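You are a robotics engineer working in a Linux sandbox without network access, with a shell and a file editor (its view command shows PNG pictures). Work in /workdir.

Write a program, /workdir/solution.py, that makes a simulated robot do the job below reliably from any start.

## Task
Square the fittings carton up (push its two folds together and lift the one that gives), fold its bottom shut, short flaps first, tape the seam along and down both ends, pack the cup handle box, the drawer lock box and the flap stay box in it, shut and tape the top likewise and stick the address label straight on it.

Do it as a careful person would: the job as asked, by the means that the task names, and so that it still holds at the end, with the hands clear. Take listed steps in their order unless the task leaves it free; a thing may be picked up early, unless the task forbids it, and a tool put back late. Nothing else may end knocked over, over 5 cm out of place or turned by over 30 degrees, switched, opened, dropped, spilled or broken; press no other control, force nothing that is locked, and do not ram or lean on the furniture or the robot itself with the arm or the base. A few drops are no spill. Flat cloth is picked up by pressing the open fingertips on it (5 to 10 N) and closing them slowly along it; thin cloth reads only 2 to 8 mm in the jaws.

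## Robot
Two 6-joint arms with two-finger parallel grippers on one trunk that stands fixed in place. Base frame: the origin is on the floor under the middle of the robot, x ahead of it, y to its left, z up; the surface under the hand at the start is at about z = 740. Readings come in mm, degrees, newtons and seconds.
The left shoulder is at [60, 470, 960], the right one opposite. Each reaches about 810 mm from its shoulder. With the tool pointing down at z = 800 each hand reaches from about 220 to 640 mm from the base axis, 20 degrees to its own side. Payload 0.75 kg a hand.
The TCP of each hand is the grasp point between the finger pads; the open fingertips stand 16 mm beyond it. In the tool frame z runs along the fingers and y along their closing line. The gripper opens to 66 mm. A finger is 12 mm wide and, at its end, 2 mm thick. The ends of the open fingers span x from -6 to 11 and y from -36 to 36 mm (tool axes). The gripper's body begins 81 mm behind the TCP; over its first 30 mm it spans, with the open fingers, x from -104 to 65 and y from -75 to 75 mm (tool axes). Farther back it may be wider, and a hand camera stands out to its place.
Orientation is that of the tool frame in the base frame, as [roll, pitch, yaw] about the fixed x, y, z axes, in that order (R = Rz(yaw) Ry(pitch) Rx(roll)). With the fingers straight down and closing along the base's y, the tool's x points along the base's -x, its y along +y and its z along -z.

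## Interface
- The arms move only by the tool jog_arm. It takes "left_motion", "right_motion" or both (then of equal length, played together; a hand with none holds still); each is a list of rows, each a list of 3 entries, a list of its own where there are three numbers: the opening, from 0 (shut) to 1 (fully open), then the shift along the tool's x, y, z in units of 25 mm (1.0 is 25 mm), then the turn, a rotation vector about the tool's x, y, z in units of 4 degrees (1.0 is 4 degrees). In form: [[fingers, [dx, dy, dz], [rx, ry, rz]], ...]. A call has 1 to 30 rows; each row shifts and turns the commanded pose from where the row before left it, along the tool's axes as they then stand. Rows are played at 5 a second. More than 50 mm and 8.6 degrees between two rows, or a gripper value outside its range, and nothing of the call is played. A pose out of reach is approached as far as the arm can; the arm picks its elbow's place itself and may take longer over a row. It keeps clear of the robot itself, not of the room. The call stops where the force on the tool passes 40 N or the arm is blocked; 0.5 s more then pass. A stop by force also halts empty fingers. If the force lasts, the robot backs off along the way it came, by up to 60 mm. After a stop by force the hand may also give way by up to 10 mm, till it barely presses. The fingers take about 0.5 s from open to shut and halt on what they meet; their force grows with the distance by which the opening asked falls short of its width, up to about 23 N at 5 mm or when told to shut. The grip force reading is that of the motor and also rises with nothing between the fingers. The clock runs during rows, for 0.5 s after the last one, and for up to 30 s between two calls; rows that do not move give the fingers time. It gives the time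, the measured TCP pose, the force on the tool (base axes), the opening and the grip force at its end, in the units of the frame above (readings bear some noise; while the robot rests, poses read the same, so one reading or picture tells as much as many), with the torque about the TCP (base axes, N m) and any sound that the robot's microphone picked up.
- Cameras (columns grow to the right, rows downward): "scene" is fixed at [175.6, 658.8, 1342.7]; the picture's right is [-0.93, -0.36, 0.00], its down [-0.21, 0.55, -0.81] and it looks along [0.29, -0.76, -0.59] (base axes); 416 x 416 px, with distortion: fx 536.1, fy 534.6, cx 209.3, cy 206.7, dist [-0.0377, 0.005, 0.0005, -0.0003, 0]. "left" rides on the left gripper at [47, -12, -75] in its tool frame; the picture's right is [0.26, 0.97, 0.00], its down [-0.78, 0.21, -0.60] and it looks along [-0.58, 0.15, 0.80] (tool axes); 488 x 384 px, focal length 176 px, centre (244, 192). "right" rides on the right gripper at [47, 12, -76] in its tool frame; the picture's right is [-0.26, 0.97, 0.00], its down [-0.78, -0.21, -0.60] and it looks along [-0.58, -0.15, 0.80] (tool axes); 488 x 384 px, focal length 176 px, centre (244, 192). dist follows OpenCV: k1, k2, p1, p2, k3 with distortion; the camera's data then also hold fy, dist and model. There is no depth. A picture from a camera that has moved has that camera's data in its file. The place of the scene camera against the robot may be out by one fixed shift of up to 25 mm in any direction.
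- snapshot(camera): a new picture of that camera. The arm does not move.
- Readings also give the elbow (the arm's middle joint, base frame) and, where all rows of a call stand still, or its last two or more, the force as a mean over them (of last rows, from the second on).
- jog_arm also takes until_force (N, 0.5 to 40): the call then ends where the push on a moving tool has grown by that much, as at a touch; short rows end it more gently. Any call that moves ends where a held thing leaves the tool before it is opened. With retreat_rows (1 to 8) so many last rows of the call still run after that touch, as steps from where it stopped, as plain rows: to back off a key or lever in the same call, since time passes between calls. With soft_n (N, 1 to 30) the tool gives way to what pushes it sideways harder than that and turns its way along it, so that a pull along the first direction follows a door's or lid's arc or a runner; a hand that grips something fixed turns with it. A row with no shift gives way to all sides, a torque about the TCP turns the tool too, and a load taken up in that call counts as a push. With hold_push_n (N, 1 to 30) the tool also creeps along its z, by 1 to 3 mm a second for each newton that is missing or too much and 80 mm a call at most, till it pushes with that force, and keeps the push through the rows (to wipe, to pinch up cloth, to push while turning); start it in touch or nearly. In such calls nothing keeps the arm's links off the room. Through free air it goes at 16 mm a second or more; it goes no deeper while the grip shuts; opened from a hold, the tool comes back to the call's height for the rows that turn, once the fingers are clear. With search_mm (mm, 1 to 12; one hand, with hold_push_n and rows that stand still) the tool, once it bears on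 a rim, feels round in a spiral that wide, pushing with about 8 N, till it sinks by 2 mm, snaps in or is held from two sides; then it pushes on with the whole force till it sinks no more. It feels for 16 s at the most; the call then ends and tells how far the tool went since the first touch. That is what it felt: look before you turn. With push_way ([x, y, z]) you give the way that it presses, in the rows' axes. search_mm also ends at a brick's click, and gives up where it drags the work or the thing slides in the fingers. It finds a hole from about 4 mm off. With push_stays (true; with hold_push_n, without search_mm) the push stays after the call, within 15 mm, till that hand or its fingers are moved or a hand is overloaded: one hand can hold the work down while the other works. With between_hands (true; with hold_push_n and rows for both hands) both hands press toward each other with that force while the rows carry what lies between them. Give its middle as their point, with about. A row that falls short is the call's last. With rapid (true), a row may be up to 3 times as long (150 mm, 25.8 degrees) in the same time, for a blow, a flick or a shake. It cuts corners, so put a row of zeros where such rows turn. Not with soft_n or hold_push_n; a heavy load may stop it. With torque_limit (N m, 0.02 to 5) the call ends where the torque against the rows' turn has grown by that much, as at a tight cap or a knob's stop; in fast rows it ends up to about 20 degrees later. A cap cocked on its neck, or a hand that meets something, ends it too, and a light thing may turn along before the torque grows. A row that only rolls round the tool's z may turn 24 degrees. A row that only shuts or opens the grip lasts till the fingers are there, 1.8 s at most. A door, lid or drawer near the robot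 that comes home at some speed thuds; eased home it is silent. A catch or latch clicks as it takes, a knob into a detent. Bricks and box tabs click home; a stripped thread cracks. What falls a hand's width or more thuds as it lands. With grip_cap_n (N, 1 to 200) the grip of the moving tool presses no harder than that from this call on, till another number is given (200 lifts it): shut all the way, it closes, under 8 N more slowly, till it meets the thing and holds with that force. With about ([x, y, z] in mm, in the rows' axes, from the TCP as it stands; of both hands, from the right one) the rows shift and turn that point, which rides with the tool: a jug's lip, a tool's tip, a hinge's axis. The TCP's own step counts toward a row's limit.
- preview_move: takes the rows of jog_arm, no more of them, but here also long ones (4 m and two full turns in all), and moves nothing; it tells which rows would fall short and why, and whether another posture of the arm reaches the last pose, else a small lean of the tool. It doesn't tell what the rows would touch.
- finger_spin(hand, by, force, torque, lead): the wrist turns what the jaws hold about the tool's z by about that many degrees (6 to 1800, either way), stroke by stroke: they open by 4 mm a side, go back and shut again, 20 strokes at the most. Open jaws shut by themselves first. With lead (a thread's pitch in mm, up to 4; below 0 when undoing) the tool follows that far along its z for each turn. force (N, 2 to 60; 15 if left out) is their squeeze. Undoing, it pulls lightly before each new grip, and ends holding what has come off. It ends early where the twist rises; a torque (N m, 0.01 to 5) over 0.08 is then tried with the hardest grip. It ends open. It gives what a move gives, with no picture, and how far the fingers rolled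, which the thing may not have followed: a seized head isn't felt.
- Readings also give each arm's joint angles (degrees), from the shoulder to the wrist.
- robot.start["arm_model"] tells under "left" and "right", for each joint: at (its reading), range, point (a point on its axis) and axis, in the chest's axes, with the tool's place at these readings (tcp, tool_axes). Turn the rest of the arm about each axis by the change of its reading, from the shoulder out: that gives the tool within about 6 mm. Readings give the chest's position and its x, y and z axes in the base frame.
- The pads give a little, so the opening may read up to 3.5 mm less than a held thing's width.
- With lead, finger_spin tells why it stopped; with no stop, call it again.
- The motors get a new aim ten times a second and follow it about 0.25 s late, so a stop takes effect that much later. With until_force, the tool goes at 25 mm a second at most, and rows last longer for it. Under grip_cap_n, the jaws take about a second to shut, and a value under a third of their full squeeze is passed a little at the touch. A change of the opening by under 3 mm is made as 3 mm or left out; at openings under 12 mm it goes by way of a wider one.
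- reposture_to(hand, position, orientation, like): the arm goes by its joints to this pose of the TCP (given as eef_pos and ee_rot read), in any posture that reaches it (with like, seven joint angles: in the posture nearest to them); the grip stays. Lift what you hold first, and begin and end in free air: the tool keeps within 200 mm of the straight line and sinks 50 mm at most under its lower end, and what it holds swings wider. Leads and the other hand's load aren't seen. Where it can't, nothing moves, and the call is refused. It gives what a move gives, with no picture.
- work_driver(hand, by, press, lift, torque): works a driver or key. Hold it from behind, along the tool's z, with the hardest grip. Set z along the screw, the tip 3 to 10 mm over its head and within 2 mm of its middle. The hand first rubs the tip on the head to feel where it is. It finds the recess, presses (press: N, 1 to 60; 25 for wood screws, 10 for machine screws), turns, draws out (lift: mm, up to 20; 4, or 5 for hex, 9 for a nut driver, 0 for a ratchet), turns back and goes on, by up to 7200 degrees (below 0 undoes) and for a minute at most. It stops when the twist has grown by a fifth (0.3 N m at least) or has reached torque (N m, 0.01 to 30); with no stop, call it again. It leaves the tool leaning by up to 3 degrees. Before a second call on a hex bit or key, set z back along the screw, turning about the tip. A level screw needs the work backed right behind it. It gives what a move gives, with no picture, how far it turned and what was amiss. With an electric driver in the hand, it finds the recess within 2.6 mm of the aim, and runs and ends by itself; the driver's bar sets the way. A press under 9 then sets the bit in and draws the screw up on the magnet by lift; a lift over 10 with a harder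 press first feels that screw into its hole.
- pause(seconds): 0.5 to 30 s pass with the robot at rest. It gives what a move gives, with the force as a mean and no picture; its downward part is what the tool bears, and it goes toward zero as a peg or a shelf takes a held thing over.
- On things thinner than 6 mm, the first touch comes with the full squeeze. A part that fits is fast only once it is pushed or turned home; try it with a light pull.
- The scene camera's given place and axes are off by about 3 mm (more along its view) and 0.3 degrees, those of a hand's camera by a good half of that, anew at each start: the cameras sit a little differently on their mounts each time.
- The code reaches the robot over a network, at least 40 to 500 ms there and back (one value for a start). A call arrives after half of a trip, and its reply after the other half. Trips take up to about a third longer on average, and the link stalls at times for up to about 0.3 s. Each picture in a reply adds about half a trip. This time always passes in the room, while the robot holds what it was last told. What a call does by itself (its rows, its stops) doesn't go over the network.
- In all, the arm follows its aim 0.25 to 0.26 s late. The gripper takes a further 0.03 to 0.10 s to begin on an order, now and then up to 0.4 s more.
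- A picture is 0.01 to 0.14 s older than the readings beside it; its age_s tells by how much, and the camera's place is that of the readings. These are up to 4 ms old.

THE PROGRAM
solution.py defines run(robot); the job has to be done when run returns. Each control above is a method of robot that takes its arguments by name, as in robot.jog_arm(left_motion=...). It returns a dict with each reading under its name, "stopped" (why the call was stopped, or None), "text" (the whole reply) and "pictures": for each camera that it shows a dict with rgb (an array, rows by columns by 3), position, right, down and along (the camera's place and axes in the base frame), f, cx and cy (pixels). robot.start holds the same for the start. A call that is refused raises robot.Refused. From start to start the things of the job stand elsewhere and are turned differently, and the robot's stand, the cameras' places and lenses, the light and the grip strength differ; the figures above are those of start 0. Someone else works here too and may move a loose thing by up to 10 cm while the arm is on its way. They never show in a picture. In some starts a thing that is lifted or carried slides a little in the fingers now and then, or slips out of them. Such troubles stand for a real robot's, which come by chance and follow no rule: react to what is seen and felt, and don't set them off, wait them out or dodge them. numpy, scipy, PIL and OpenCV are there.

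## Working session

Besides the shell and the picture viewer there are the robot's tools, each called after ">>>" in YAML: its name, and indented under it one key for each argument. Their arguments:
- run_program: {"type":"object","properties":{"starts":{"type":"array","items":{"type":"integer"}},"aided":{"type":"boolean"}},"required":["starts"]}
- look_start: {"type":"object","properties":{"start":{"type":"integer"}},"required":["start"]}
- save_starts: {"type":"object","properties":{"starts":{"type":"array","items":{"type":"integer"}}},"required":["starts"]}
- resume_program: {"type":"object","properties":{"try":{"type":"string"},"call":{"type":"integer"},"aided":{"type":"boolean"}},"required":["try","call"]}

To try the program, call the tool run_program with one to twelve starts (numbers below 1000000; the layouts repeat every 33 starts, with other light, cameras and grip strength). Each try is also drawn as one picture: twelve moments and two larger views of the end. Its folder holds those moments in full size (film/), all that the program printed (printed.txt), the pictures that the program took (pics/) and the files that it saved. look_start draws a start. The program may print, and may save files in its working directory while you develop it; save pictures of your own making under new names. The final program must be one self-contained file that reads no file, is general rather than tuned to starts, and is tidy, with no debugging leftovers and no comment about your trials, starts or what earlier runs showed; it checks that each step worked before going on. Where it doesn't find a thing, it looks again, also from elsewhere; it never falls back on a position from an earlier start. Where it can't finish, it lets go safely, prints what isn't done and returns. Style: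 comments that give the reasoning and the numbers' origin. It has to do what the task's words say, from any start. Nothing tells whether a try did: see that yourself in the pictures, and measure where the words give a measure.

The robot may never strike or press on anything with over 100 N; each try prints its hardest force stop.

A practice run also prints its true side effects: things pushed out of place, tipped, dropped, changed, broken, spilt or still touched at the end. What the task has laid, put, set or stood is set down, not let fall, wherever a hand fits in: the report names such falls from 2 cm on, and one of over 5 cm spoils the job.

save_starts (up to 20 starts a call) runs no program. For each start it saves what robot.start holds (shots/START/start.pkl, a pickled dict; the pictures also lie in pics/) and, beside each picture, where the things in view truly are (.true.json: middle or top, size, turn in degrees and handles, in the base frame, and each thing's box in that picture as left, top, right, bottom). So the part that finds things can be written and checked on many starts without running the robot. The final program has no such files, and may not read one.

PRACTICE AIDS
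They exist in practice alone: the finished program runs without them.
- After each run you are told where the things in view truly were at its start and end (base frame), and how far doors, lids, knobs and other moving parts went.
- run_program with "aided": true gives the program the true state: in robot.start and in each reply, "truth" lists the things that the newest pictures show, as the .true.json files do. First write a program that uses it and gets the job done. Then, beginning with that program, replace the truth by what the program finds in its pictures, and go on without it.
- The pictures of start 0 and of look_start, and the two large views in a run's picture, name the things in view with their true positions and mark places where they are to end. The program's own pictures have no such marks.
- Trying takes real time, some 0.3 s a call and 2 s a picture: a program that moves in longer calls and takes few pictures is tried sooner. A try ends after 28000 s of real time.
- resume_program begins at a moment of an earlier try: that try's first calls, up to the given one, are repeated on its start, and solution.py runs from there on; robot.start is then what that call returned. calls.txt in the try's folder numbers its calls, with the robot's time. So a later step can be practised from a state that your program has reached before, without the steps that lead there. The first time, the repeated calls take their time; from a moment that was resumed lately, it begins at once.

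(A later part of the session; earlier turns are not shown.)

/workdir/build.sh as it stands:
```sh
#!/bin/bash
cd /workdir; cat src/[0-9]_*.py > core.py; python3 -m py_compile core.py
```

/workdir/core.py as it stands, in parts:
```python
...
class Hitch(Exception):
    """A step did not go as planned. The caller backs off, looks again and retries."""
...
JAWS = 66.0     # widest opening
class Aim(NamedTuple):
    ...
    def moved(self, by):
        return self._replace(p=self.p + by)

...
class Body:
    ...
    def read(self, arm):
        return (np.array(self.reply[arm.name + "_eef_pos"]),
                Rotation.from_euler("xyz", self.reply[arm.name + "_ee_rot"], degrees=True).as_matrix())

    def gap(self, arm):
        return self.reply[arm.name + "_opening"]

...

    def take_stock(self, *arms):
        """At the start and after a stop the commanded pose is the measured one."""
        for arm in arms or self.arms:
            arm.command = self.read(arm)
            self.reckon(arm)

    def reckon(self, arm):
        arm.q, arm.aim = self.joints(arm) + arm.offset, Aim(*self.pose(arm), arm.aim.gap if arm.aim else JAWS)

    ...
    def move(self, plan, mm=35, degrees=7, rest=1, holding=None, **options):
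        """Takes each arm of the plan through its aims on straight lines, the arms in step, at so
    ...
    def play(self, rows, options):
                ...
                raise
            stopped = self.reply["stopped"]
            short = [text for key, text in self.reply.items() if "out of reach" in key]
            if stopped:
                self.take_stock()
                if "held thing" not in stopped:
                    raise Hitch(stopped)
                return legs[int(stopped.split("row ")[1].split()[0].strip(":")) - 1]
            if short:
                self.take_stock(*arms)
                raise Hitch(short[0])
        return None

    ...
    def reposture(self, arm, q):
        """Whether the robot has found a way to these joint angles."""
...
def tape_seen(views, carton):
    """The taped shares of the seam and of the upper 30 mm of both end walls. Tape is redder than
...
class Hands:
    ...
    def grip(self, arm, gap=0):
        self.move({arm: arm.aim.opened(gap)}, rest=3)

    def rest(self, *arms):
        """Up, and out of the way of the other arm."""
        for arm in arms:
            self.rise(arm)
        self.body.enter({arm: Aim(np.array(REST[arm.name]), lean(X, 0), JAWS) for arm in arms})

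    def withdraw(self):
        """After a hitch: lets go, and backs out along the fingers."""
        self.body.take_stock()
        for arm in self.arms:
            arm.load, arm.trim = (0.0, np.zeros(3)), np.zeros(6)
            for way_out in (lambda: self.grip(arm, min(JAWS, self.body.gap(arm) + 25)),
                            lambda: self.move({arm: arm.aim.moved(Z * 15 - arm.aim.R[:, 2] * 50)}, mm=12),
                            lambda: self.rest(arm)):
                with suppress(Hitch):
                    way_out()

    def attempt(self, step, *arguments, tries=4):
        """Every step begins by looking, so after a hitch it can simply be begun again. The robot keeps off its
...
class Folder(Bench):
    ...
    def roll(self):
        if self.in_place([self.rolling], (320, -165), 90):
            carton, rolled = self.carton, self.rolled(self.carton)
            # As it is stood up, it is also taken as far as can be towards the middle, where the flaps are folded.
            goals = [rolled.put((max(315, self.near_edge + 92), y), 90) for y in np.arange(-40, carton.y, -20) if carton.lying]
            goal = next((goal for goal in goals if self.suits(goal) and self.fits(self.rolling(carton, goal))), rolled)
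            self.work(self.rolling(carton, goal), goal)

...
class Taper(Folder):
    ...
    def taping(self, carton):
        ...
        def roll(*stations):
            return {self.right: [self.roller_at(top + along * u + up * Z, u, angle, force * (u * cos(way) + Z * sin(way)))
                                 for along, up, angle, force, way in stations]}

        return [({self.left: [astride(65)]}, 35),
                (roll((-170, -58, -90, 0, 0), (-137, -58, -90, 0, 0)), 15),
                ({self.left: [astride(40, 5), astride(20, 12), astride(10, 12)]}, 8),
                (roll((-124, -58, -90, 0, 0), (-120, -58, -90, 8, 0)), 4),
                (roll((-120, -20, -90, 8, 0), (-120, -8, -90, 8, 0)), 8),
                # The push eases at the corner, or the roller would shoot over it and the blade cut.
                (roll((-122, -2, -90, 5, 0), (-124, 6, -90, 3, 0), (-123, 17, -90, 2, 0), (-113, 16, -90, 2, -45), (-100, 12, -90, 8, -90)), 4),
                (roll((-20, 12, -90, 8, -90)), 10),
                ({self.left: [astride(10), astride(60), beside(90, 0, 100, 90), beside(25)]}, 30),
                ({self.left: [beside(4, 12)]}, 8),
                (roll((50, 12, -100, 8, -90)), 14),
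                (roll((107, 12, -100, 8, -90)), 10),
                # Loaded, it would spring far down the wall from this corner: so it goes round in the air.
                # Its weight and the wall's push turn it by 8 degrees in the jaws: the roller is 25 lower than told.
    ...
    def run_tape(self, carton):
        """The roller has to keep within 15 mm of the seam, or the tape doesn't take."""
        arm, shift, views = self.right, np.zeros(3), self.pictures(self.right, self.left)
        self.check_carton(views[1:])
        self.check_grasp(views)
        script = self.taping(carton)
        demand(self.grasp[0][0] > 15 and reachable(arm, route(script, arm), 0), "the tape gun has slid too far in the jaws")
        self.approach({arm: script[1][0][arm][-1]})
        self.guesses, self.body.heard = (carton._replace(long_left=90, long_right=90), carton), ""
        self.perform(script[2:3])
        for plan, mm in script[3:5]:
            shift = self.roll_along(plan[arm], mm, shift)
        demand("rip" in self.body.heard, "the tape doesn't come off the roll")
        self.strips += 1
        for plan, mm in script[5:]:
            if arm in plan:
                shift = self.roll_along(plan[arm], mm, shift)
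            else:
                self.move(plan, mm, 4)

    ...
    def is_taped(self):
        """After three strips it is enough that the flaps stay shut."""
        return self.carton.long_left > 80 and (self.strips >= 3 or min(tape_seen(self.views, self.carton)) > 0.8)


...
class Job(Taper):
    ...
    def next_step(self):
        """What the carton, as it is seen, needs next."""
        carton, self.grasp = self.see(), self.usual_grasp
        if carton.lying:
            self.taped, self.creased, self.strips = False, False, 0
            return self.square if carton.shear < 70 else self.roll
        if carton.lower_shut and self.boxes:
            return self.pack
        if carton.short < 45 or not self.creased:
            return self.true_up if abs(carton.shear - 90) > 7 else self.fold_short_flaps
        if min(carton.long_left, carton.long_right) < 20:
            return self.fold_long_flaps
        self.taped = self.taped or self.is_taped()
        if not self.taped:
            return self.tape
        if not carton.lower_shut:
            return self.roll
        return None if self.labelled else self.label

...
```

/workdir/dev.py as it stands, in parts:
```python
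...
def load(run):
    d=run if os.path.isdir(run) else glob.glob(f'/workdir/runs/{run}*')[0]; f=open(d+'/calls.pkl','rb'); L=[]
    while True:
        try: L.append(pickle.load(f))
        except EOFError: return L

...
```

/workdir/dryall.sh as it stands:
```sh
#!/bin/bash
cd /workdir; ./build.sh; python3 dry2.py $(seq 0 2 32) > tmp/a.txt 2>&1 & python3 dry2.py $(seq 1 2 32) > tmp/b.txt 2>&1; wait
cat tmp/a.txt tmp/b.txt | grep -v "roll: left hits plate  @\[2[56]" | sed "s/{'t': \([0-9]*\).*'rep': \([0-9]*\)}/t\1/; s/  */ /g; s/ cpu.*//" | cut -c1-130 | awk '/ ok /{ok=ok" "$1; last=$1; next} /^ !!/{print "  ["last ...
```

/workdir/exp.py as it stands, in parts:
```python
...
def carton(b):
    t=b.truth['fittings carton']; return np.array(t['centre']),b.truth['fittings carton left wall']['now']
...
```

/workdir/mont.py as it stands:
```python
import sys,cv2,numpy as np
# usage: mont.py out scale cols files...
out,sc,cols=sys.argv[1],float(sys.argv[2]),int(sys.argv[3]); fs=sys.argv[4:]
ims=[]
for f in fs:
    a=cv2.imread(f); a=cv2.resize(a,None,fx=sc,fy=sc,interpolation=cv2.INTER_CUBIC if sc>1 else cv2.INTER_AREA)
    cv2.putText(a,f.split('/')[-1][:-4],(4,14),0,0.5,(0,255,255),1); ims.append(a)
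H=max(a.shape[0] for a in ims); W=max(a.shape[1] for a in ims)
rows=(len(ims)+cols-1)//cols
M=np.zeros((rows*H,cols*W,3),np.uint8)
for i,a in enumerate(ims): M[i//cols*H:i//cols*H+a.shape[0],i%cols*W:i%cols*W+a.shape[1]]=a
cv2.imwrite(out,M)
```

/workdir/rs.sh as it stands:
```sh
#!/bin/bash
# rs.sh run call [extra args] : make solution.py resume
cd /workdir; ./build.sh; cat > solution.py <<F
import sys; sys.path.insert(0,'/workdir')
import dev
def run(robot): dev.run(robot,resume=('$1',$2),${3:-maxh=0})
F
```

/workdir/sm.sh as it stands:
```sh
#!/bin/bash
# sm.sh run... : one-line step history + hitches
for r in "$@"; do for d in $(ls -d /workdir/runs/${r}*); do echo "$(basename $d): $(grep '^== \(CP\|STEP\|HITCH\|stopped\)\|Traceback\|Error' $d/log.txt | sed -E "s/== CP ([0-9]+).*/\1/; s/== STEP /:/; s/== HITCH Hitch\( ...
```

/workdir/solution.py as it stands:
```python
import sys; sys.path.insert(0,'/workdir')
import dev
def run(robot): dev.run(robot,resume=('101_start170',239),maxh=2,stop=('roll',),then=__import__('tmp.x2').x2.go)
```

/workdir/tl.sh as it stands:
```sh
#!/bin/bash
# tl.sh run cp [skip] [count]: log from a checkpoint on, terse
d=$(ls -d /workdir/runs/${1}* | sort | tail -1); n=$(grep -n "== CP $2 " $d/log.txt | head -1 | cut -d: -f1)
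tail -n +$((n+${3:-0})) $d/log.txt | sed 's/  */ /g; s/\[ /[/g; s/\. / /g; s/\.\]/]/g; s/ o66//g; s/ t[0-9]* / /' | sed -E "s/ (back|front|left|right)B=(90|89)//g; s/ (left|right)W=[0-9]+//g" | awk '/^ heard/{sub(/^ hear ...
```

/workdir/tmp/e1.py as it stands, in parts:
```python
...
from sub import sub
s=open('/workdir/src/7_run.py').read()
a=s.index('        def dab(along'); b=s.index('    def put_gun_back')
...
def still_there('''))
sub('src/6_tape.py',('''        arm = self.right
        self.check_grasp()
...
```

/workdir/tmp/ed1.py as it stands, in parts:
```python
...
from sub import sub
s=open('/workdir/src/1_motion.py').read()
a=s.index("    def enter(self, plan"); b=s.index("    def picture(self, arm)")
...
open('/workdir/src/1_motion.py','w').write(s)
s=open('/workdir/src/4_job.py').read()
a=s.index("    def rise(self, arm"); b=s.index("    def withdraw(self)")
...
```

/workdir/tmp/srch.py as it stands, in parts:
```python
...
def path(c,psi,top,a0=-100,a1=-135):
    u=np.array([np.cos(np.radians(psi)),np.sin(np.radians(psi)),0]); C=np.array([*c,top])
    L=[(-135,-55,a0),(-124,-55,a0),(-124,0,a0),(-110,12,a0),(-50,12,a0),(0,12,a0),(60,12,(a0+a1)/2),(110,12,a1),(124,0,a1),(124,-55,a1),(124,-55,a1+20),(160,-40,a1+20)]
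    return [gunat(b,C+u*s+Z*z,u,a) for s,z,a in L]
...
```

```bash
cd /workdir; grep -n "^#16[0-7] \|^#32[2-9] \|^#33[0-4] " runs/096_start155/log.txt | cut -c1-150; grep -n "^#39[3-9] \|^#400" runs/099_start163/log.txt | cut -c1-150;  grep -n "^#38[0-9] \|^#39[0-9] \|^#40[0-5]" runs/096_start155/log.txt | cut -c1-110
```

```text
152:#161 t294 l [309 -70 922] e[ -3   3 -14] F[-2  2  2] o66
153:#162 t295 l [310 -85 842] e[ 0  4 -9] F[0 2 1] o66 | r [ 327 -355  842] e[-5  1 -1] F[-1  0  3] o66
156:#165 t298 l [ 311 -106  842] e[0 0 0] F[-4 16  4] o66 | r [ 327 -331  842] e[0 0 0] F[  1 -14   1] o66
158:#166 t299 l [ 311 -106  842] e[ 5 -1  2] F[-3 18  1] o66
159:#167 t301 l [307 -57 857] e[-11 -15  12] F[ 1 -3 -2] o66
315:#322 t614 l [ 336  -85 1022] e[2 3 1] F[-3  3  0] o66 | r [ 336 -325 1022] e[-2 -3  0] F[ 3 -1  1] o66
318:#325 t619 l [331 -60 946] e[0 2 0] F[ 0 -1  2] o66 | r [ 333 -360  946] e[-2  1  1] F[ 1 -1  2] o66
319:#326 t621 l [331 -75 866] e[ 0 -2  1] F[-2  2  2] o66 | r [ 333 -345  866] e[1 0 1] F[-1  1  1] o66
321:#329 t623 l [332 -98 866] e[0 1 2] F[-3 19  4] o66 | r [ 333 -322  866] e[-1 -1 -1] F[  1 -16   1] o65
322:#330 t629 l [332 -98 830] e[-1  0  4] F[-1 15  1] o66 | r [ 332 -322  830] e[ 0 -2  0] F[  3 -16  -1] o66
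324:#331 t630 l [329 -97 821] e[0 0 0] F[-3 14  2] o66 | r [ 331 -324  825] e[0 0 0] F[  0 -13   1] o66
326:#332 t632 l [329 -97 821] e[ 0 -1  3] F[-3 18  0] o66
327:#333 t634 l [329 -49 847] e[-18 -15  16] F[ 2 -3 -2] o66
328:#334 t636 l [ 329  -49 1010] e[-23  -6  13] F[ 1  0 -2] o66
388:#393 t828 l [ 225  167 1010] e[1 3 4] F[ 0 -1 -2] o66
389:#394 t830 r [ 310 -450 1010] e[3 1 2] F[ 1  0 -2] o66
390:#395 t833 l [ 310  330 1000] e[-1  4  1] F[-1  1 -1] o66 | r [ 310 -450 1000] e[2 1 2] F[1 1 2] o66
391:#396 t836 l [225 156 870] e[4 1 5] F[-1  3  0] o0
392:#397 t837 l [225 156 805] e[  7 -13  25] F[-3  1 25] o0
394:#398 t839 l [234 136 828] e[0 0 0] F[0 0 7] o0
396:#399 t840 l [234 136 828] e[ 0  0 -3] F[ 1 -2 24] o25
397:#400 t843 l [248 137 890] e[ -3  11 -21] F[ 0  0 -2] o25
373:#380 t731 r [ 301 -258 1054] e[ 1 -1  0] F[-1 -1 -1] o66
374:#381 t734 l [442 218 870] e[-2  5 -5] F[-4  3  0] o66
375:#382 t735 l [442 218 820] e[-3  3 -5] F[0 0 2] o66
377:#384 t737 l [440 218 782] e[-4  0 -3] F[-2  1  0] o66
378:#385 t738 l [440 218 782] e[-4  0 -2] F[-1  1  1] o66
379:#386 t740 l [440 218 750] e[ 0 -1  0] F[-2  0  1] o66
380:#387 t742 l [440 218 750] e[ 0 -1  0] F[-2  1  2] o44
381:#388 t747 l [333   2 985] e[ 2 10 10] F[-2  5 -2] o44
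383:#391 t751 l [333   2 825] e[ 4 -3 -5] F[ 0 -1  0] o44
384:#392 t752 l [333   2 825] e[  0   3 -12] F[ 2 -5 -2] o44
385:#393 t753 l [333   2 825] e[-1  1 -5] F[ 2 -3 -3] o44
386:#394 t754 l [333   2 825] e[1 1 1] F[ 1 -5 -3] o44
387:#395 t756 l [333   2 788] e[ 3 -5 20] F[ 0 -1  0] o44
388:#396 t758 l [333   2 788] e[0 0 1] F[ 0 -1  1] o44
389:#397 t760 l [333   2 774] e[ 2 -1  3] F[0 2 7] o44
390:#398 t761 l [333   2 774] e[ 1 -1  0] F[0 1 3] o54
391:#399 t764 l [333   2 985] e[-3  4 -1] F[-1  0 -2] o54
393:#400 t768 l [ 303   95 1023] e[-3  4 -2] F[ 2 -2  0] o66 | r [ 299 -144 1023] e[ 0  0 -1] F[-2 -2 -2] o66
396:#403 t773 r [ 310 -450 1000] e[-1  0  1] F[-3  0 -2] o66
397:#404 t776 l [308 -24 944] e[-1  3  3] F[-2  6 -2] o66
```

```bash
cd /workdir; sed -n '154,160p;320,332p' runs/096_start155/log.txt | cut -c1-220; cat > tmp/t28.py <<'E'
import sys; sys.path.insert(0,'/workdir')
import dev
for n,name,k,r in dev.load('096_start155'):
    if n in (165,166,331,332): print(n,name,{a:len(b) for a,b in k.items() if 'motion' in a}, r['text'][:700].replace('\n',' | '),'\n')
E
python3 tmp/t28.py
```

```text
   still_there 1.0 agree 0.98 [ 2.2  0.6 -0.6]
   left hand out of reach,  row 4 (row 4: the arm would meet the robot's body; short by 7.0 mm and 1.0 degrees)
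#165 t298 l [ 311 -106  842] e[0 0 0] F[-4 16  4] o66 | r [ 327 -331  842] e[0 0 0] F[  1 -14   1] o66
== HITCH Hitch("row 4 (row 4: the arm would meet the robot's body; short by 7.0 mm and 1.0 degrees)")
#166 t299 l [ 311 -106  842] e[ 5 -1  2] F[-3 18  1] o66
#167 t301 l [307 -57 857] e[-11 -15  12] F[ 1 -3 -2] o66
#168 t303 l [ 307  -57 1010] e[-12  -9  13] F[ 0  0 -2] o66
   still_there 1.0 agree 0.97 [3.6 2.5 1.5]
#329 t623 l [332 -98 866] e[0 1 2] F[-3 19  4] o66 | r [ 333 -322  866] e[-1 -1 -1] F[  1 -16   1] o65
#330 t629 l [332 -98 830] e[-1  0  4] F[-1 15  1] o66 | r [ 332 -322  830] e[ 0 -2  0] F[  3 -16  -1] o66
   right hand out of reach, row 2 (row 2: joint 6 at its end (1 is at the shoulder); short by 7.0 mm and 1.0 degrees)
#331 t630 l [329 -97 821] e[0 0 0] F[-3 14  2] o66 | r [ 331 -324  825] e[0 0 0] F[  0 -13   1] o66
== HITCH Hitch('row 2 (row 2: joint 6 at its end (1 is at the shoulder); short by 7.0 mm and 1.0 degrees)')
#332 t632 l [329 -97 821] e[ 0 -1  3] F[-3 18  0] o66
#333 t634 l [329 -49 847] e[-18 -15  16] F[ 2 -3 -2] o66
#334 t636 l [ 329  -49 1010] e[-23  -6  13] F[ 1  0 -2] o66
#335 t640 l [ 310  330 1000] e[-9 -9 -3] F[-1  1 -2] o66
#336 t642 r [ 331 -324  825] e[-9 15 -1] F[-1  0  0] o66
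#337 t644 r [ 331 -372  850] e[-8 17  2] F[-1  1 -3] o66
#338 t646 r [ 331 -372 1010] e[-7 12 -1] F[-1  0 -2] o66
165 jog_arm {'left_motion': 5, 'right_motion': 5} clock: 297.7 | left_eef_pos: [302.0, -90.1, 830.2] | left_ee_rot: [93.2, -3.1, 1.3] | left_wrist_force: [-4.4, 16.1, 3.9] | left_torque: [0.39, 0.09, 0.08] | left_opening: 65.6 | left_gripper_force: 0.0 | left_joint angles: [56.8, 52.2, 0.0, 96.0, -37.1, -60.3, -74.6] | left_elbow: [209.9, 241.0, 1097.1] | left hand out of reach, approached as far as the arm can: row 4 (row 4: the arm would meet the robot's body; short by 7.0 mm and 1.0 degrees) | right_eef_pos: [323.6, -342.3, 856.5] | right_ee_rot: [-85.3, -4.7, 4.3] | right_wrist_force: [0.7, -14.4, 0.9] | right_torque: [-0.22, -0.05, 0.07] | right_opening: 65.6 | right_gripper_force: 0.0 | right_joint angles: [-14.1, 43.3, 0.0, 129.1, -108.1, -97.1, -87.4] | right_elbow: 

166 jog_arm {'left_motion': 4} clock: 299.3 | left_eef_pos: [306.5, -91.1, 831.9] | left_ee_rot: [93.0, -2.9, 1.6] | left_wrist_force: [-4.2, 16.9, 1.2] | left_mean force: [-3.47, 18.23, 1.19] | left_torque: [0.45, 0.02, -0.05] | left_opening: 66.0 | left_gripper_force: 0.2 | left_joint angles: [56.4, 52.4, 0.0, 95.3, -37.4, -60.2, -74.0] | left_elbow: [212.1, 241.8, 1096.2] | right_eef_pos: [324.8, -343.3, 856.5] | right_ee_rot: [-85.3, -4.7, 3.8] | right_wrist_force: [2.3, -14.8, 1.6] | right_mean force: [2.6, -14.59, 0.76] | right_torque: [-0.21, -0.04, -0.02] | right_opening: 65.6 | right_gripper_force: 0.1 | right_joint angles: [-14.4, 43.3, 0.0, 129.2, -107.8, -97.1, -87.5] | right_elbow: [301.0, -532.0, 1138.1] | left joints allow a turn about the tool 

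331 jog_arm {'left_motion': 3, 'right_motion': 3} clock: 630.5 | left_eef_pos: [316.8, -81.4, 825.5] | left_ee_rot: [164.9, 77.9, 70.6] | left_wrist_force: [-3.1, 14.4, 1.7] | left_torque: [0.11, 0.06, -0.07] | left_opening: 66.0 | left_gripper_force: 0.0 | left_joint angles: [52.8, 50.1, 0.0, 93.4, 126.2, 53.0, -153.8] | left_elbow: [222.0, 256.1, 1106.9] | right_eef_pos: [330.3, -336.7, 814.3] | right_ee_rot: [-164.3, 73.5, -74.7] | right_wrist_force: [-0.4, -12.6, 1.0] | right_torque: [0.05, -0.08, -0.12] | right_opening: 66.0 | right_gripper_force: 1.6 | right_joint angles: [-12.4, 36.6, 0.0, 134.5, 76.4, 76.0, -175.6] | right_elbow: [280.9, -518.9, 1164.9] | right hand out of reach, approached as far as the arm can: row 2 (row 2: joint 6 at its end (1 is at the shoulde 

332 jog_arm {'left_motion': 4} clock: 632.1 | left_eef_pos: [317.0, -81.8, 828.6] | left_ee_rot: [163.4, 78.7, 69.1] | left_wrist_force: [-1.4, 17.3, 1.0] | left_mean force: [-2.72, 17.75, 0.5] | left_torque: [0.15, 0.12, 0.03] | left_opening: 66.0 | left_gripper_force: 0.1 | left_joint angles: [52.7, 50.1, 0.0, 93.3, 126.5, 53.7, -154.1] | left_elbow: [223.0, 255.9, 1107.0] | right_eef_pos: [330.8, -336.9, 814.1] | right_ee_rot: [-164.1, 73.4, -74.6] | right_wrist_force: [0.8, -15.7, 1.6] | right_mean force: [0.0, -15.56, 0.86] | right_torque: [0.13, -0.11, -0.1] | right_opening: 66.0 | right_gripper_force: 1.6 | right_joint angles: [-12.4, 36.6, 0.0, 134.4, 76.3, 75.9, -175.6] | right_elbow: [280.9, -518.9, 1164.9] | left joints allow a turn about the tool' 
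```

```bash
cd /workdir; cat > tmp/t28.py <<'E'
import sys,glob; sys.path.insert(0,'/workdir')
import dev
seen=0
for d in sorted(glob.glob('runs/09[5-9]*')+glob.glob('runs/10*')):
    try: L=dev.load(d)
    except Exception: continue
    for i,(n,name,k,r) in enumerate(L):
        s=[(a,b) for a,b in r.items() if 'out of reach' in a]
        if s: print(d[5:],n,{a:len(b) for a,b in k.items() if 'motion' in a}, 'dt %.1f'%(r['clock']-[x[3]['clock'] for x in L[:i] if 'clock' in x[3]][-1]), s, '|', r['text'][r['text'].find('right_elbow')+40:][:420].replace('\n',' | ') if seen<2 else '','\n'); seen+=1
E
python3 tmp/t28.py | cut -c1-800
```

```text
096_start155 165 {'left_motion': 5, 'right_motion': 5} dt 2.4 [('left hand out of reach, approached as far as the arm can', "row 4 (row 4: the arm would meet the robot's body; short by 7.0 mm and 1.0 degrees)")] | t joints allow a turn about the tool's z of: [100.0, -250.0] | right joints allow a turn about the tool's z of: [260.0, -80.0] | chest position: [-0.3, -0.0, 960.1] | chest axes: [[1.0, 0.0, 0.0001], [0.0, 1.0, 0.0], [-0.0001, 0.0, 1.0]] 

096_start155 175 {'right_motion': 4} dt 1.4 [('right hand out of reach, approached as far as the arm can', 'row 3 (row 3: joint 5 at its end (1 is at the shoulder); short by 32.0 mm and 1.0 degrees)')] | ht hand out of reach, approached as far as the arm can: row 3 (row 3: joint 5 at its end (1 is at the shoulder); short by 32.0 mm and 1.0 degrees) | right joints allow a turn about the tool's z of: [250.0, -100.0] | chest position: [-0.2, -0.0, 960.1] | chest axes: [[1.0, 0.0, 0.0], [0.0, 1.0, 0.0], [0.0, 0.0, 1.0]] 

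096_start155 331 {'left_motion': 3, 'right_motion': 3} dt 1.2 [('right hand out of reach, approached as far as the arm can', 'row 2 (row 2: joint 6 at its end (1 is at the shoulder); short by 7.0 mm and 1.0 degrees)')] |  

101_start170 173 {'left_motion': 5, 'right_motion': 5} dt 1.5 [('right hand out of reach, approached as far as the arm can', "row 4 (row 4: the arm would meet the robot's body; short by 6.0 mm and 0.0 degrees)")] |  

101_start170 183 {'right_motion': 4} dt 1.2 [('right hand out of reach, approached as far as the arm can', 'row 3 (row 3: joint 5 at its end (1 is at the shoulder); short by 28.0 mm and 0.0 degrees)')] |  
```

```bash
cd /workdir; python3 - <<'E'
from tmp.sub import sub
sub('src/1_motion.py',("""            if short:
                self.take_stock(*arms)
                raise Hitch(short[0])
""","""            if short:   # the commanded pose is now unknown: a move by the joints to where the arm is sets it anew
                for arm in arms:
                    self.reckon(arm)
                    self.reposture(arm, arm.q)
                raise Hitch(short[0])
"""),("""    def take_stock(self, *arms):
        \"\"\"At the start and after a stop the commanded pose is the measured one.\"\"\"
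        for arm in arms or self.arms:
""","""    def take_stock(self):
        \"\"\"At the start and after a stop the commanded pose is the measured one.\"\"\"
        for arm in self.arms:
"""))
sub('src/4_job.py',("""        self.body.take_stock()
        for arm in self.arms:
            arm.load, arm.trim = (0.0, np.zeros(3)), np.zeros(6)
            for way_out in (lambda: self.grip(arm, min(JAWS, self.body.gap(arm) + 25)),
                            lambda: self.move({arm: arm.aim.moved(Z * 15 - arm.aim.R[:, 2] * 50)}, mm=12),
                            lambda: self.rest(arm)):
                with suppress(Hitch):
                    way_out()
""","""        for arm in self.arms:
            self.body.reckon(arm)
            arm.load, arm.trim = (0.0, np.zeros(3)), np.zeros(6)
        for way_out, arm in product((lambda arm: self.grip(arm, min(JAWS, self.body.gap(arm) + 25)),
                                     lambda arm: self.move({arm: arm.aim.moved(Z * 15 - arm.aim.R[:, 2] * 50)}, mm=12),
                                     self.rest), self.arms):
            with suppress(Hitch):
                way_out(arm)
"""))
sub('src/7_run.py',("return self.true_up if abs(carton.shear - 90) > 7 else self.fold_short_flaps","return self.true_up if abs(carton.shear - 90) > 16 else self.fold_short_flaps   # these square it from 15 degrees off"))
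sub('src/6_tape.py',("""                (roll((-120, -20, -90, 8, 0), (-120, -8, -90, 8, 0)), 8),
""","""                *((roll((-120, up, -90, 8, 0)), 8) for up in (-46, -30, -8)),
"""),("for plan, mm in script[3:5]:","for plan, mm in script[3:7]:"),("for plan, mm in script[5:]:","for plan, mm in script[7:]:"),
("""        \"\"\"After three strips it is enough that the flaps stay shut.\"\"\"
        return self.carton.long_left > 80 and (self.strips >= 3 or min(tape_seen(self.views, self.carton)) > 0.8)
""","""        \"\"\"More than three strips would do no good: then it has to be enough that the flaps stay shut.\"\"\"
        if self.carton.long_left <= 80:
            return False
        whole = min(tape_seen(self.views, self.carton)) > 0.8
        if not whole and self.strips >= 3:
            print("The tape can't be seen all along the seam and down both ends.")
        return whole or self.strips >= 3
"""))
E
./build.sh; grep -n "take_stock" core.py; sed -n 1,80p dry2.py
```

```text
220:        self.take_stock()
245:    def take_stock(self):
328:                self.take_stock()
388:            self.take_stock()
"""kinematic dry run of core.py on the true layouts: python3 dry2.py [-v] layouts..."""
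import sys,pickle,time,traceback
sys.path.insert(0,'/workdir')
import numpy as np, core
from core import *
np.set_printoptions(precision=0,suppress=True,linewidth=200)
LAY=pickle.load(open('/workdir/tmp/lay2.pkl','rb'))
EDGE={15:228,29:240,13:268,20:268,25:268,10:315}
V='-v' in sys.argv
REAL=pickle.load(open('/workdir/tmp/edges.pkl','rb'))
import os; SEED=int(os.environ.get('SEED',0))
class W: pass
def world(k):
    e,T=LAY[k]; w=W(); w.edge=REAL[k][-1] if k in REAL else (EDGE.get(k,215),max(e[1],276))
    f=T.get('label feeder') or dict(centre=np.add(T['address label']['centre'],[26,0,0]),yaw=-90); w.feeder=Block(*f['centre'][:2],wrap(f['yaw']+90,180),118,120,75)
    w.boxes={c:Block(*T[n]['centre'][:2],T[n]['yaw'],*BOXES[c]) for c,n in BOX_NAMES.items()}
    g=T.get('red tape gun'); w.gun=Gun(*g['handles'][0][:2],g['yaw']) if g else Gun(*({31:(345,-770,30),5:(330,-590,0),11:(370,-600,28),28:(360,-630,-15),8:(490,-600,-15)}.get(k) or [(340,-580,-7),(426,-561,0),(330,-682,15),(380,-620,5),(420,-680,-7)][k%5]))
    c=T['fittings carton']; u=heading(c['yaw']+180); w.carton=Carton(*(np.array(c['centre'])-75*u)[:2],(c['yaw']+180)%360,shear=3,lying=1)
    if SEED:
        r=np.random.default_rng(SEED*100+k); w.feeder=w.feeder._replace(x=w.feeder.x+r.normal(0,4),y=w.feeder.y+r.normal(0,4),yaw=w.feeder.yaw+r.normal(0,1.5))
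        w.boxes={c:b._replace(x=b.x+r.normal(0,2),y=b.y+r.normal(0,2),yaw=b.yaw+r.normal(0,2)) for c,b in w.boxes.items()}; w.edge=(w.edge[0]+r.choice([-10,0,5]),w.edge[1]+r.choice([-15,0,10])); w.r=r
    w.leaf=None
    for n,t in T.items():
        if 'leaflet' in n: w.leaf=t
    return w
class Fake:
    class Refused(Exception): pass
    start=pickle.load(open('/workdir/shots/0/start.pkl','rb'))
J=None; NOTES=[]; STEP=['']; FREE=[False]; STAT=dict(t=0,calls=0,pics=0)
def note(s):
    key=(STEP[0],s.split('@')[0])
    if key not in [n[0] for n in NOTES]: NOTES.append((key,f'   !! {STEP[0]}: {s}'))
def dense(aim):
    return hand([aim])
def check(free):
    if not hasattr(J,'feeder'): return
    P={a:dense(a.aim) for a in J.arms}
    for a in J.arms:
        if not a.moving: continue
        p=P[a]; body=p[-len(HAND):]; at=f'@{a.aim.p}'
        if body[:,2].min()<TABLE+3: note(f'{a.name} body table {at}')
        for name,b in [('plate',PLATE),('feeder',J.feeder),('label',J.obstacles()[1])]+[('gun',g) for g in J.gun.blocks() if not(a is J.right and STEP[0] in('tape','put_gun_back'))]+[(c,b) for c,b in J.boxes.items() if c!=getattr(J,'busy',None)]:
            if b.distance(p)<1 and not(name in('label','feeder') and STEP[0]=='label' and not free): note(f'{a.name} hits {name} {"free" if free else ""} {at}')
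        if free:
            c=J.guesses[0] if J.guesses else J.carton
            if c.block().distance(p)<2: note(f'{a.name} hits carton free {at}')
        room=a.room(a.q)
        if room<1: note(f'{a.name} room @{room:.0f} q{a.q} {a.aim.p}')
    d=np.linalg.norm(P[J.left][:,None]-P[J.right][None],axis=2).min()
    if d<22: note(f'hands close @{d:.0f} {J.left.aim.p} {J.right.aim.p}')
def play(s,rows,options):
    for a in s.arms: a.moving=a in rows[0][1]
    for leg,row in rows:
        for a,(aim,q) in row.items():
            if np.abs(q-a.q).max()>40: note(f'{a.name} joint jump @{a.q} {q}')
            a.aim,a.q=aim,q
        check(FREE[0])
    s.heard+='rip'; STAT['t']+=len(rows)*0.2+0.9; STAT['calls']+=1
def call(s,name,**k):
    a=s.left if k['hand']=='left' else s.right; q1=np.delete(k['like'],2); q0=a.q.copy(); aim=a.aim
    for b in s.arms: b.moving=b is a
    if V: print('      repost',a.name,q0,'->',q1)
    for t in np.linspace(0,1,15):
        q=q0+(q1-q0)*t; a.aim=Aim(*a.chain(q)[:2],aim.gap); a.q=q
        r=a.room; a.room=lambda q:99; check(True); del a.room
    a.aim,a.q=aim,q0; s.reply=dict(s.reply,stopped=None); STAT['t']+=3; STAT['calls']+=1; STAT['rep']=STAT.get('rep',0)+1
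_enter=Body.enter
def enter(s,*a,**k):
    FREE[0]=True
    try: return _enter(s,*a,**k)
    finally: FREE[0]=False
def picture(s,arm): STAT['pics']+=1; STAT['t']+=0.4
Body.play=play; Body.call=call; Body.enter=enter; Body.picture=picture; Body.trim=lambda s,*a:None
_pose=Body.pose
Body.gap=lambda s,a:a.aim.gap+(10 if HIGH==a.name and J.carton.lower_shut else 0) if STEP[0]=='fold_short_flaps' else a.aim.gap
import os; HIGH=os.environ.get('HIGH')
def bear(s,plan,force):
    if plan: s.move(plan)
    return dict.fromkeys(plan,0.)
Hands.bear=bear
```

```bash
cd /workdir; (SEED=1 timeout 560 ./dryall.sh | grep -v "right hits gun\|room @" | cut -c1-200 | tail -50); ./rs.sh 101_start170 163 "maxh=4"
```

```text
ok: 0 2 4 6 8 10 12 14 16 18 20 22 24 26 28 30 32 1 3 5 7 9 11 13 15 17 19 21 23 25 27 29 31
```

>>> resume_program:
  try: "101_start170"
  call: 163
  aided: true

```text
start 170: the program ran to its end; ended at 739 s after 230 calls; force stops 0; side effects: none; picture: runs/103_start170/film.png
truly, at the start (base frame, mm): fittings carton middle [405.0, -193.0, 742.0], turned -90.0 degrees; cup handle box middle [394.0, 197.0, 761.0], turned 21.0 degrees; fittings carton inside top [360.0, -193.0, 818.0], turned -90.0 degrees; drawer lock box middle [341.0, -8.0, 760.0], turned 105.0 degrees; flap stay box middle [228.0, 40.0, 757.0], turned -82.0 degrees; address label middle [450.0, 22.0, 815.0], turned -95.0 degrees; label feeder middle [476.0, 20.0, 777.0], turned -95.0 degrees; fittings carton left bottom flap middle [320.0, -157.0, 748.0], turned to 0.0 degrees (shut 90.0, open 0.0); fittings carton left wall middle [405.0, -158.0, 748.0], turned to 2.0 degrees (shut 90.0, open 0.0); fittings carton front bottom flap middle [316.0,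 -192.0, 742.0], turned to 0.0 degrees (shut 90.0, open 0.0); fittings carton back bottom flap middle [315.0, -342.0, 751.0], turned to 0.0 degrees (shut 90.0, open 0.0); fittings carton back wall middle [404.0, -343.0, 751.0], turned to 178.0 degrees (shut 90.0, open 0.0); fittings carton left top flap middle [490.0, -158.0, 748.0], turned to 0.0 degrees (shut 90.0, open 0.0); fittings carton front top flap middle [494.0, -193.0, 742.0], turned to 0.0 degrees (shut 90.0, open 0.0); fittings carton back top flap middle [493.0, -343.0, 751.0], turned to 0.0 degrees (shut 90.0, open 0.0); leaflet middle [689.0, -205.0, 873.0], turned -91.0 degrees
truly, at the end (base frame, mm): fittings carton middle [261.0, -146.0, 866.0], turned -89.0 degrees; cup handle box middle [263.0, 231.0, 761.0], turned 91.0 degrees; fittings carton inside top [338.0, -144.0, 911.0], turned -89.0 degrees; drawer lock box middle [429.0, 218.0, 760.0], turned 90.0 degrees; flap stay box middle [348.0, 232.0, 762.0], turned -90.0 degrees; address label middle [450.0, 22.0, 815.0], turned -95.0 degrees; fittings carton left wall middle [336.0, -33.0, 866.0], turned to 90.0 degrees (shut 90.0, open 0.0); fittings carton right wall middle [340.0, -256.0, 866.0], turned to 90.0 degrees (shut 90.0, open 0.0); label feeder middle [476.0, 20.0, 777.0], turned -95.0 degrees; fittings carton right bottom flap middle [339.0, -218.0, 913.0], turned to 90.1 degrees (shut 90.0, open 0.0); fittings carton left top flap middle [336.0, -32.0, 781.0], turned to -0.8 degrees (shut 90.0, open 0.0); fittings carton left bottom flap middle [337.0, -71.0, 913.0], turned to 90.1 degrees (shut 90.0, open 0.0); fittings carton right top flap middle [340.0, -257.0, 781.0], turned to -1.0 degrees (shut 90.0, open 0.0); fittings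 carton back wall middle [415.0, -143.0, 866.0], turned to 90.0 degrees (shut 90.0, open 0.0); fittings carton front bottom flap middle [299.0, -145.0, 917.0], turned to 90.3 degrees (shut 90.0, open 0.0); fittings carton back top flap middle [415.0, -143.0, 778.0], turned to 0.5 degrees (shut 90.0, open 0.0)
truly, parts that move: fittings carton left bottom flap turns from 90 (shut) to 0 (open) degrees: 0 at the start, 0 to 161.7 on the way, 90.1 at the end; fittings carton left wall turns from 90 (shut) to 0 (open) degrees: 2 at the start, 2 to 135 on the way, 90 at the end; fittings carton front bottom flap turns from 90 (shut) to 0 (open) degrees: 0 at the start, -1.6 to 90.4 on the way, 90.3 at the end; fittings carton back bottom flap turns from 90 (shut) to 0 (open) degrees: 0 at the start, -1.5 to 90.4 on the way, 90.3 at the end; fittings carton back wall turns from 90 (shut) to 0 (open) degrees: 178 at the start, 45 to 178 on the way, 90 at the end; fittings carton left top flap turns from 90 (shut) to 0 (open) degrees: 0 at the start, -0.9 to 0 on the way, -0.8 at the end; fittings carton front top flap turns from 90 (shut) to 0 (open) degrees: 0 at the start, -0.2 to 18.5 on the way, 5.2 at the end; fittings carton back top flap turns from 90 (shut) to 0 (open) degrees: 0 at the start, -1.4 to 0.8 on the way, 0.5 at the end
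roll: row 4 (row 4: the arm would meet the robot's body; short by 6.0 mm and 0.0 degrees)
fold short flaps: the carton has been moved
tape: the thing has left the fingers
roll: the carton has been moved
roll: the carton has been moved
```

```bash
cd /workdir; ./sm.sh 103 | cut -c1-900; W=150 ./tl.sh 103 163 0 20; echo ...; grep -n "HITCH\|still_there\|find_carton" runs/103*/log.txt | cut -c1-170 | tail -22; ls runs/103*/my/ov*still* | tail -4
```

```text
103_start170: 163:roll  !!"row 4 (row 4: the arm would meet the robot's body; short by 6.0 mm and 0.0 degrees)"  185:roll 200:roll 212:short  !!'the carton has been moved'  229:short 241:short 254:long 266:long 283:tape  !!'the thing has left the fingers'  340:roll 351:roll 366:roll  !!'the carton has been moved'  385:roll  !!'the carton has been moved'  == stopped 
== CP 163 t306
#164 l [301 -70 999] e[-6 -5 -1] F[-2 4 -1] | r [300 -309 999] e[3 -4 0] F[0 0 -1]
 find_carton [303.4 -236.9 87.6 82.2 0 0 0 1 0 ] agree 0.99 in[270 -220 818] -92 backW=99 frontT=1
== STEP roll
#167 l [301 -70 1040] e[-7 -4 -1] F[1 -1 -2]
#169 r [300 -309 1040] e[2 -3 -2] F[0 0 -2]
#172 l [310 -87 922] e[-3 3 -13] F[-3 3 1]
 right hand out of reach, row 4 (row 4: the arm would meet the robot's body; short by 6.0 mm and 0.0 degrees)
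 REFUSED reposture_to it found no way there; nothing moved
#174 l [309 -98 831] e[0 0 0] F[0 0 1] | r [296 -373 844] e[0 0 0] F[-1 0 2]
== HITCH Hitch("row 4 (row 4: the arm would meet the robot's body; short by 6.0 mm and 0.0 degrees)")
#175 l [308 -98 831] e[-1 1 -2] F[1 -1 0]
#176 r [296 -373 844] e[-1 0 0] F[1 0 -3]
#177 l [310 -48 847] e[-2 2 -10] F[2 -2 -2]
#178 r [294 -423 859] e[-1 0 3] F[0 1 -2]
#179 l [310 -48 1010] e[4 0 -8] F[1 0 -3]
#180 l [310 -48 1040] e[2 2 -8] F[1 -1 -2]
#183 l [310 330 1000] e[-2 2 -3] F[0 -1 1]
 right hand out of reach, row 2 (row 2: joint 5 at its end (1 is at the shoulder); short by 5.0 mm and 0.0 degrees)
#185 r [293 -424 916] e[0 0 0] F[0 0 2]
...
54:== HITCH Hitch('the carton has been moved')
63:   find_carton [ 316.5 -138.9   91.3   91.     0.     0.     0.     0.     0. ] agree 0.97 in[ 326 -135  911] -88 backW=92 frontB=-1 leftW=88 rightT=-1 rightW=88
68:   still_there 1.0 agree 0.95 [ 2.5 -1.9 -0.5]
76:   find_carton [290.8 -76.8  98.1 105.9   0.    0.    0.    0.    0. ] agree 0.97 in[298 -57 911] -82 backW=105 leftW=75 rightT=-1 rightW=75
80:   still_there 1.0 agree 0.99 [-1.7 -1.   2. ]
89:   find_carton [290.5 -78.   96.   90.6  88.    0.    0.    0.    0. ] agree 0.97 in[299 -76 911] -83 backB=-1 backW=90 frontB=-1 frontT=1 leftB=91 leftW=90 rightB=91 
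94:   still_there 1.0 agree 0.98 [1.5 1.3 1. ]
102:   find_carton [ 349.  -131.5  140.1   94.3   88.     0.     0.     0.     0. ] agree 0.96 in[ 356 -128  911] -39 backB=-1 backW=93 frontT=1 leftB=91 leftW=87 rightB=
106:   still_there 1.0 agree 1.00 [ 2.2 -3.  -1.8]
119:   find_carton [ 343.6 -133.9  140.7   90.8   88.    45.5   50.     0.     0. ] agree 0.98 in[ 352 -132  911] -39 backB=48 backT=-1 backW=90 frontB=47 frontT=2 leftB=
135:   still_there 1.0 agree 0.97 [ 1.9 -2.1  0.1]
175:== HITCH Hitch('the thing has left the fingers')
184:   find_carton [ 343.2 -133.9  141.1   90.8   88.    90.    90.     0.     0. ] agree 0.99 in[ 353 -132  911] -38 backB=90 backW=90 frontB=90 frontT=1 leftB=91 leftW=
189:   still_there 1.0 agree 0.98 [ 2.9 -1.4  0.6]
196:   find_carton [ 312.2 -147.3   95.4   90.8   88.    90.    90.     0.     0. ] agree 0.98 in[ 322 -145  911] -83 backB=90 backW=90 frontB=90 frontT=1 leftB=91 leftW=
201:   still_there 1.0 agree 0.98 [ 3.  -2.6  0.4]
209:   find_carton [ 328.1 -145.9   89.8   90.8   88.    90.    90.     0.     0. ] agree 0.98 in[ 338 -144  911] -89 backB=90 backW=90 frontB=90 frontT=5 leftB=90 leftT=
214:   still_there 0.0 agree 0.77 [-3.9 -4.2  4.5]
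215:== HITCH Hitch('the carton has been moved')
226:   find_carton [ 328.3 -145.9   89.6   90.8   88.    90.    90.     0.     0. ] agree 0.99 in[ 338 -144  911] -89 backB=90 backW=90 frontB=90 frontT=5 leftB=90 leftT=
230:   still_there 0.0 agree 0.75 [-0.7 -5.5  1.1]
231:== HITCH Hitch('the carton has been moved')
runs/103_start170/my/ov_347_still_there.jpg
runs/103_start170/my/ov_361_still_there.jpg
runs/103_start170/my/ov_376_still_there.jpg
runs/103_start170/my/ov_392_still_there.jpg
```

```bash
cd /workdir; python3 mont.py tmp/a.png 0.8 1 runs/103_start170/my/ov_376_still_there.jpg; W=150 ./tl.sh 103 366 0 12;  W=150 ./tl.sh 103 283 40 22
```

```text
== CP 366 t693
#367 l [312 -28 1000] e[-7 -2 -3] F[-2 2 -1] | r [312 -267 1000] e[-3 2 0] F[0 0 -1]
 find_carton [328.1 -145.9 89.8 90.8 88 90 90 0 0 ] agree 0.98 in[338 -144 911] -89 backW=90 frontT=5 leftT=-1 rightT=-1
== STEP roll
#370 r [312 -267 1040] e[-2 3 0] F[0 1 -2]
#373 l [410 -28 986] e[-5 -2 -4] F[-5 4 -1] o30 | r [246 -264 986] e[-1 -1 -6] F[-1 0 2] o30
#374 l [410 -28 856] e[-5 -3 -4] F[1 0 0] o30 | r [246 -264 856] e[-3 -1 -4] F[1 0 1] o30
 still_there 0.0 agree 0.77 [-3.9 -4.2 4.5]
== HITCH Hitch('the carton has been moved')
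#377 l [405 -31 852] e[1 -1 -1] F[-4 3 1] o55
#378 r [244 -265 852] e[-2 0 -3] F[1 1 1] o55
#379 l [429 2 896] e[2 -1 1] F[1 -1 -2] o55
#320 r [269 -53 1127] e[4 -3 -1] F[1 -3 7] o22 <rip>
#322 r [136 56 1048] e[-5 1 -9] F[-1 3 -3] o22
#323 r [142 53 1048] e[6 -9 -9] F[-3 8 -4] o22
#324 r [151 48 1048] e[1 -4 -9] F[-4 8 -4] o23
#325 r [154 46 1048] e[-1 -3 -10] F[-5 9 -3] o23 <rip>
#326 r [154 46 1033] e[-1 -3 -3] F[-4 2 -3] o23
#327 r [155 45 1033] e[-1 -3 -6] F[-4 7 -4] o23
#328 r [155 45 1016] e[-1 -3 -8] F[-4 3 -2] o23 <rip>
#329 r [228 -15 1071] e[-4 -3 -4] F[-3 9 -3] o23 <snap>
#330 r [514 -246 1165] e[-2 2 0] F[-4 -3 -7] o23
#331 l [360 -19 1010] e[4 0 5] F[4 -3 -1] o0
 find_grasp [25.2 0 -14.6] [-0 -17.4 0 ] agree 0.90 handle [499 -258 1188] true [511.0, -256.0, 1203.0] 105.0 94
 STOP stopped in row 9 (right hand): the held thing left the tool; the commanded pose is now the measured one
#334 r [458 -578 982] e[0 0 0] F[0 0 0] o0
== HITCH Hitch('the thing has left the fingers')
#335 l [363 -18 1015] e[-1 1 0] F[2 -2 -1] o25
#336 r [458 -578 982] e[1 0 0] F[0 0 0] o25
#337 l [373 22 1058] e[-2 2 -1] F[0 -1 -2] o25
#338 r [460 -570 1046] e[-1 0 0] F[-1 0 -3] o25
#339 l [310 330 1000] e[-2 -1 2] F[1 0 2]
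#340 r [310 -450 1000] e[-1 -2 0] F[2 1 1]
== CP 340 t643
```

View /workdir/tmp/a.png

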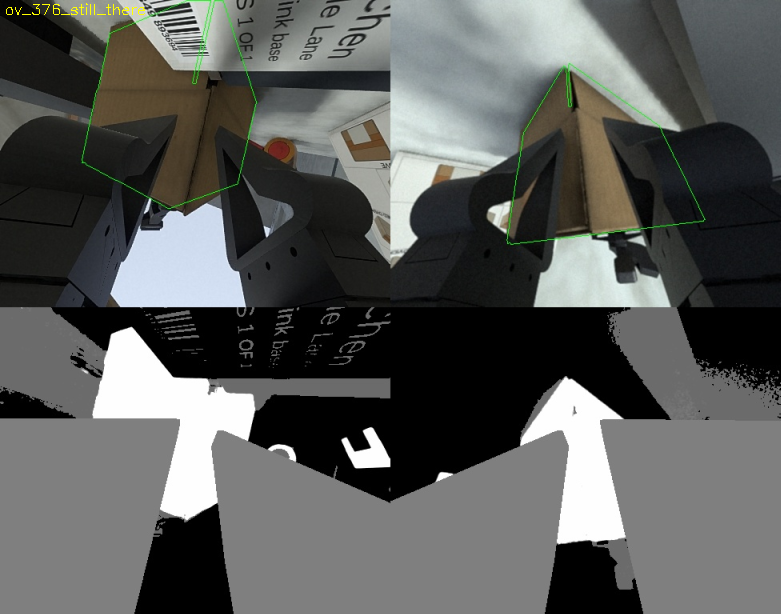

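```bash
cd /workdir; cat > tmp/t29.py <<'E'
import sys,glob,re; sys.path.insert(0,'/workdir')
import dev
for d in sorted(glob.glob('runs/08[1-9]*')+glob.glob('runs/09*')+glob.glob('runs/10*')):
    try: L=dev.load(d); log=open(d+'/log.txt').read()
    except Exception: continue
    gf=max([r.get('right_gripper_force',0) for n,_,k,r in L]); gl=max([r.get('left_gripper_force',0) for n,_,k,r in L])
    tapes=len([1 for m in re.finditer(r'== STEP tape\n((?:(?!== CP).*\n)*)',log) if 'find_grasp' in m[1] or 'left the fingers' in m[1]])
    if not tapes: continue
    drops=[]; step='park'
    lines=log.split('\n')
    for i,l in enumerate(lines):
        if l.startswith('== STEP'): step=l[8:]
        if 'left the fingers' in l: drops.append(step+(re.search(r'\[[^\]]*\]',[x for x in lines[i-3:i] if x.startswith('#')][-1])[0].replace(' ',',').replace(',,',',') if step=='tape' else ''))
    g=[' '.join(f'{float(x):.0f}' for x in (m[1].split()[0],m[2].split()[1])) for m in re.finditer(r'find_grasp \[([^\]]*)\] \[([^\]]*)\]',log)]
    print(d[5:8],d[-3:],f'g{gf:.0f}',tapes,drops,g)
E
python3 tmp/t29.py | cut -c1-200
```

```text
081 133 g27 4 [] ['47 -0', '39 -10', '47 -0', '40 -9', '48 -0', '41 -11', '48 -0', '40 -9']
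081 134 g31 1 [] ['41 -6', '40 -10']
081 135 g34 3 [] ['40 -2', '33 -10', '40 -2', '31 -10', '32 -4', '27 -12']
081 136 g34 3 ['tape[,463,-629,828]'] ['40 -2', '33 -2', '-1 -17', '-1 -16']
082 138 g22 4 [] ['26 -10', '32 -9', '27 -10', '37 -12', '26 -10', '37 -11', '24 -9', '23 -12']
082 139 g34 1 ['park'] ['34 -6', '22 -14']
082 140 g34 2 [] ['46 -1', '40 -9', '44 -3', '40 -12']
083 143 g34 3 [] ['42 -1', '32 -8', '43 -0', '36 -2', '41 -0', '30 -8']
083 144 g34 4 ['tape[,421,-510,999]', 'tape[,455,-453,996]'] ['42 -2', '39 -6', '42 -2', '36 -8', '43 -2', '40 -8', '43 -1', '37 -7']
084 141 g34 2 [] ['41 -2', '31 -10', '42 -2', '34 -11']
084 142 g34 2 [] ['36 -2', '34 -7', '40 -1', '36 -7']
085 147 g34 2 ['tape[,448,-638,779]'] ['43 -1', '39 -8', '41 -1', '38 -7']
085 148 g34 2 [] ['41 -0', '37 -7', '41 0', '38 -7']
085 149 g22 2 [] ['40 -1', '29 -13', '42 -1', '24 -14']
085 150 g32 2 [] ['43 -0', '37 -10', '42 -0', '37 -12']
087 145 g33 1 [] ['36 -1', '28 -7']
088 151 g34 2 ['pack'] ['42 -2', '40 -11', '41 -2', '39 -10']
088 152 g33 2 [] ['42 -0', '37 -6', '39 -4', '32 -12']
088 153 g31 2 [] ['40 -1', '40 -5', '39 -1', '36 -9']
088 154 g31 2 ['tape[,454,-638,783]', 'tape[,429,-543,973]'] ['39 -3', '32 -8']
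088 156 g34 2 [] ['41 -1', '30 -13', '40 -2', '36 -10']
090 154 g31 1 [] ['38 -2', '32 -9']
096 155 g30 2 [] ['41 -1', '33 -9', '38 -2', '29 -11']
096 157 g22 4 [] ['40 -3', '26 -17', '40 -2', '31 -15', '40 -3', '34 -15', '42 -3', '30 -15']
096 158 g23 2 [] ['41 -1', '19 -17', '39 -1', '21 -14']
096 159 g34 3 ['park', 'tape[,486,-229,1056]', 'pack'] ['39 -0', '35 -9', '40 -1', '38 -10']
096 160 g34 2 ['park'] ['39 -4', '35 -10', '35 1', '29 2']
096 161 g33 2 [] ['37 -2', '32 -7', '38 -1', '31 -6']
098 157 g22 1 [] ['40 -2', '36 -15']
099 163 g34 1 [] ['40 -1', '29 -6']
099 164 g34 2 ['pack'] ['42 -1', '26 -11', '39 1', '29 -8']
099 165 g34 2 ['pack'] ['41 -1', '28 -11', '38 -1', '25 -9']
099 167 g21 2 [] ['42 -5', '38 -14', '42 -5', '37 -15']
099 168 g34 2 ['pack'] ['44 -0', '31 -8', '43 0', '33 -9']
099 169 g34 2 [] ['38 -0', '29 -8', '37 -1', '26 -9']
101 163 g34 2 [] ['39 -2', '29 -7', '39 -1', '28 -8']
101 166 g34 2 [] ['40 -0', '31 -8', '41 -1', '30 -9']
101 167 g21 2 [] ['41 -4', '35 -15', '43 -4', '36 -15']
101 171 g34 3 ['tape[,482,-614,983]'] ['38 -3', '20 -14', '38 -2', '21 -11', '39 -2', '19 -13']
101 172 g34 2 ['pack', 'pack', 'pack', 'tape[,464,-600,976]'] ['37 -1', '33 -9', '39 -2', '31 -14']
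102 170 g22 2 [] ['42 -4', '23 -18', '42 -6', '24 -16']
103 170 g22 1 ['tape[,458,-578,982]'] ['41 -9', '25 -17']
```

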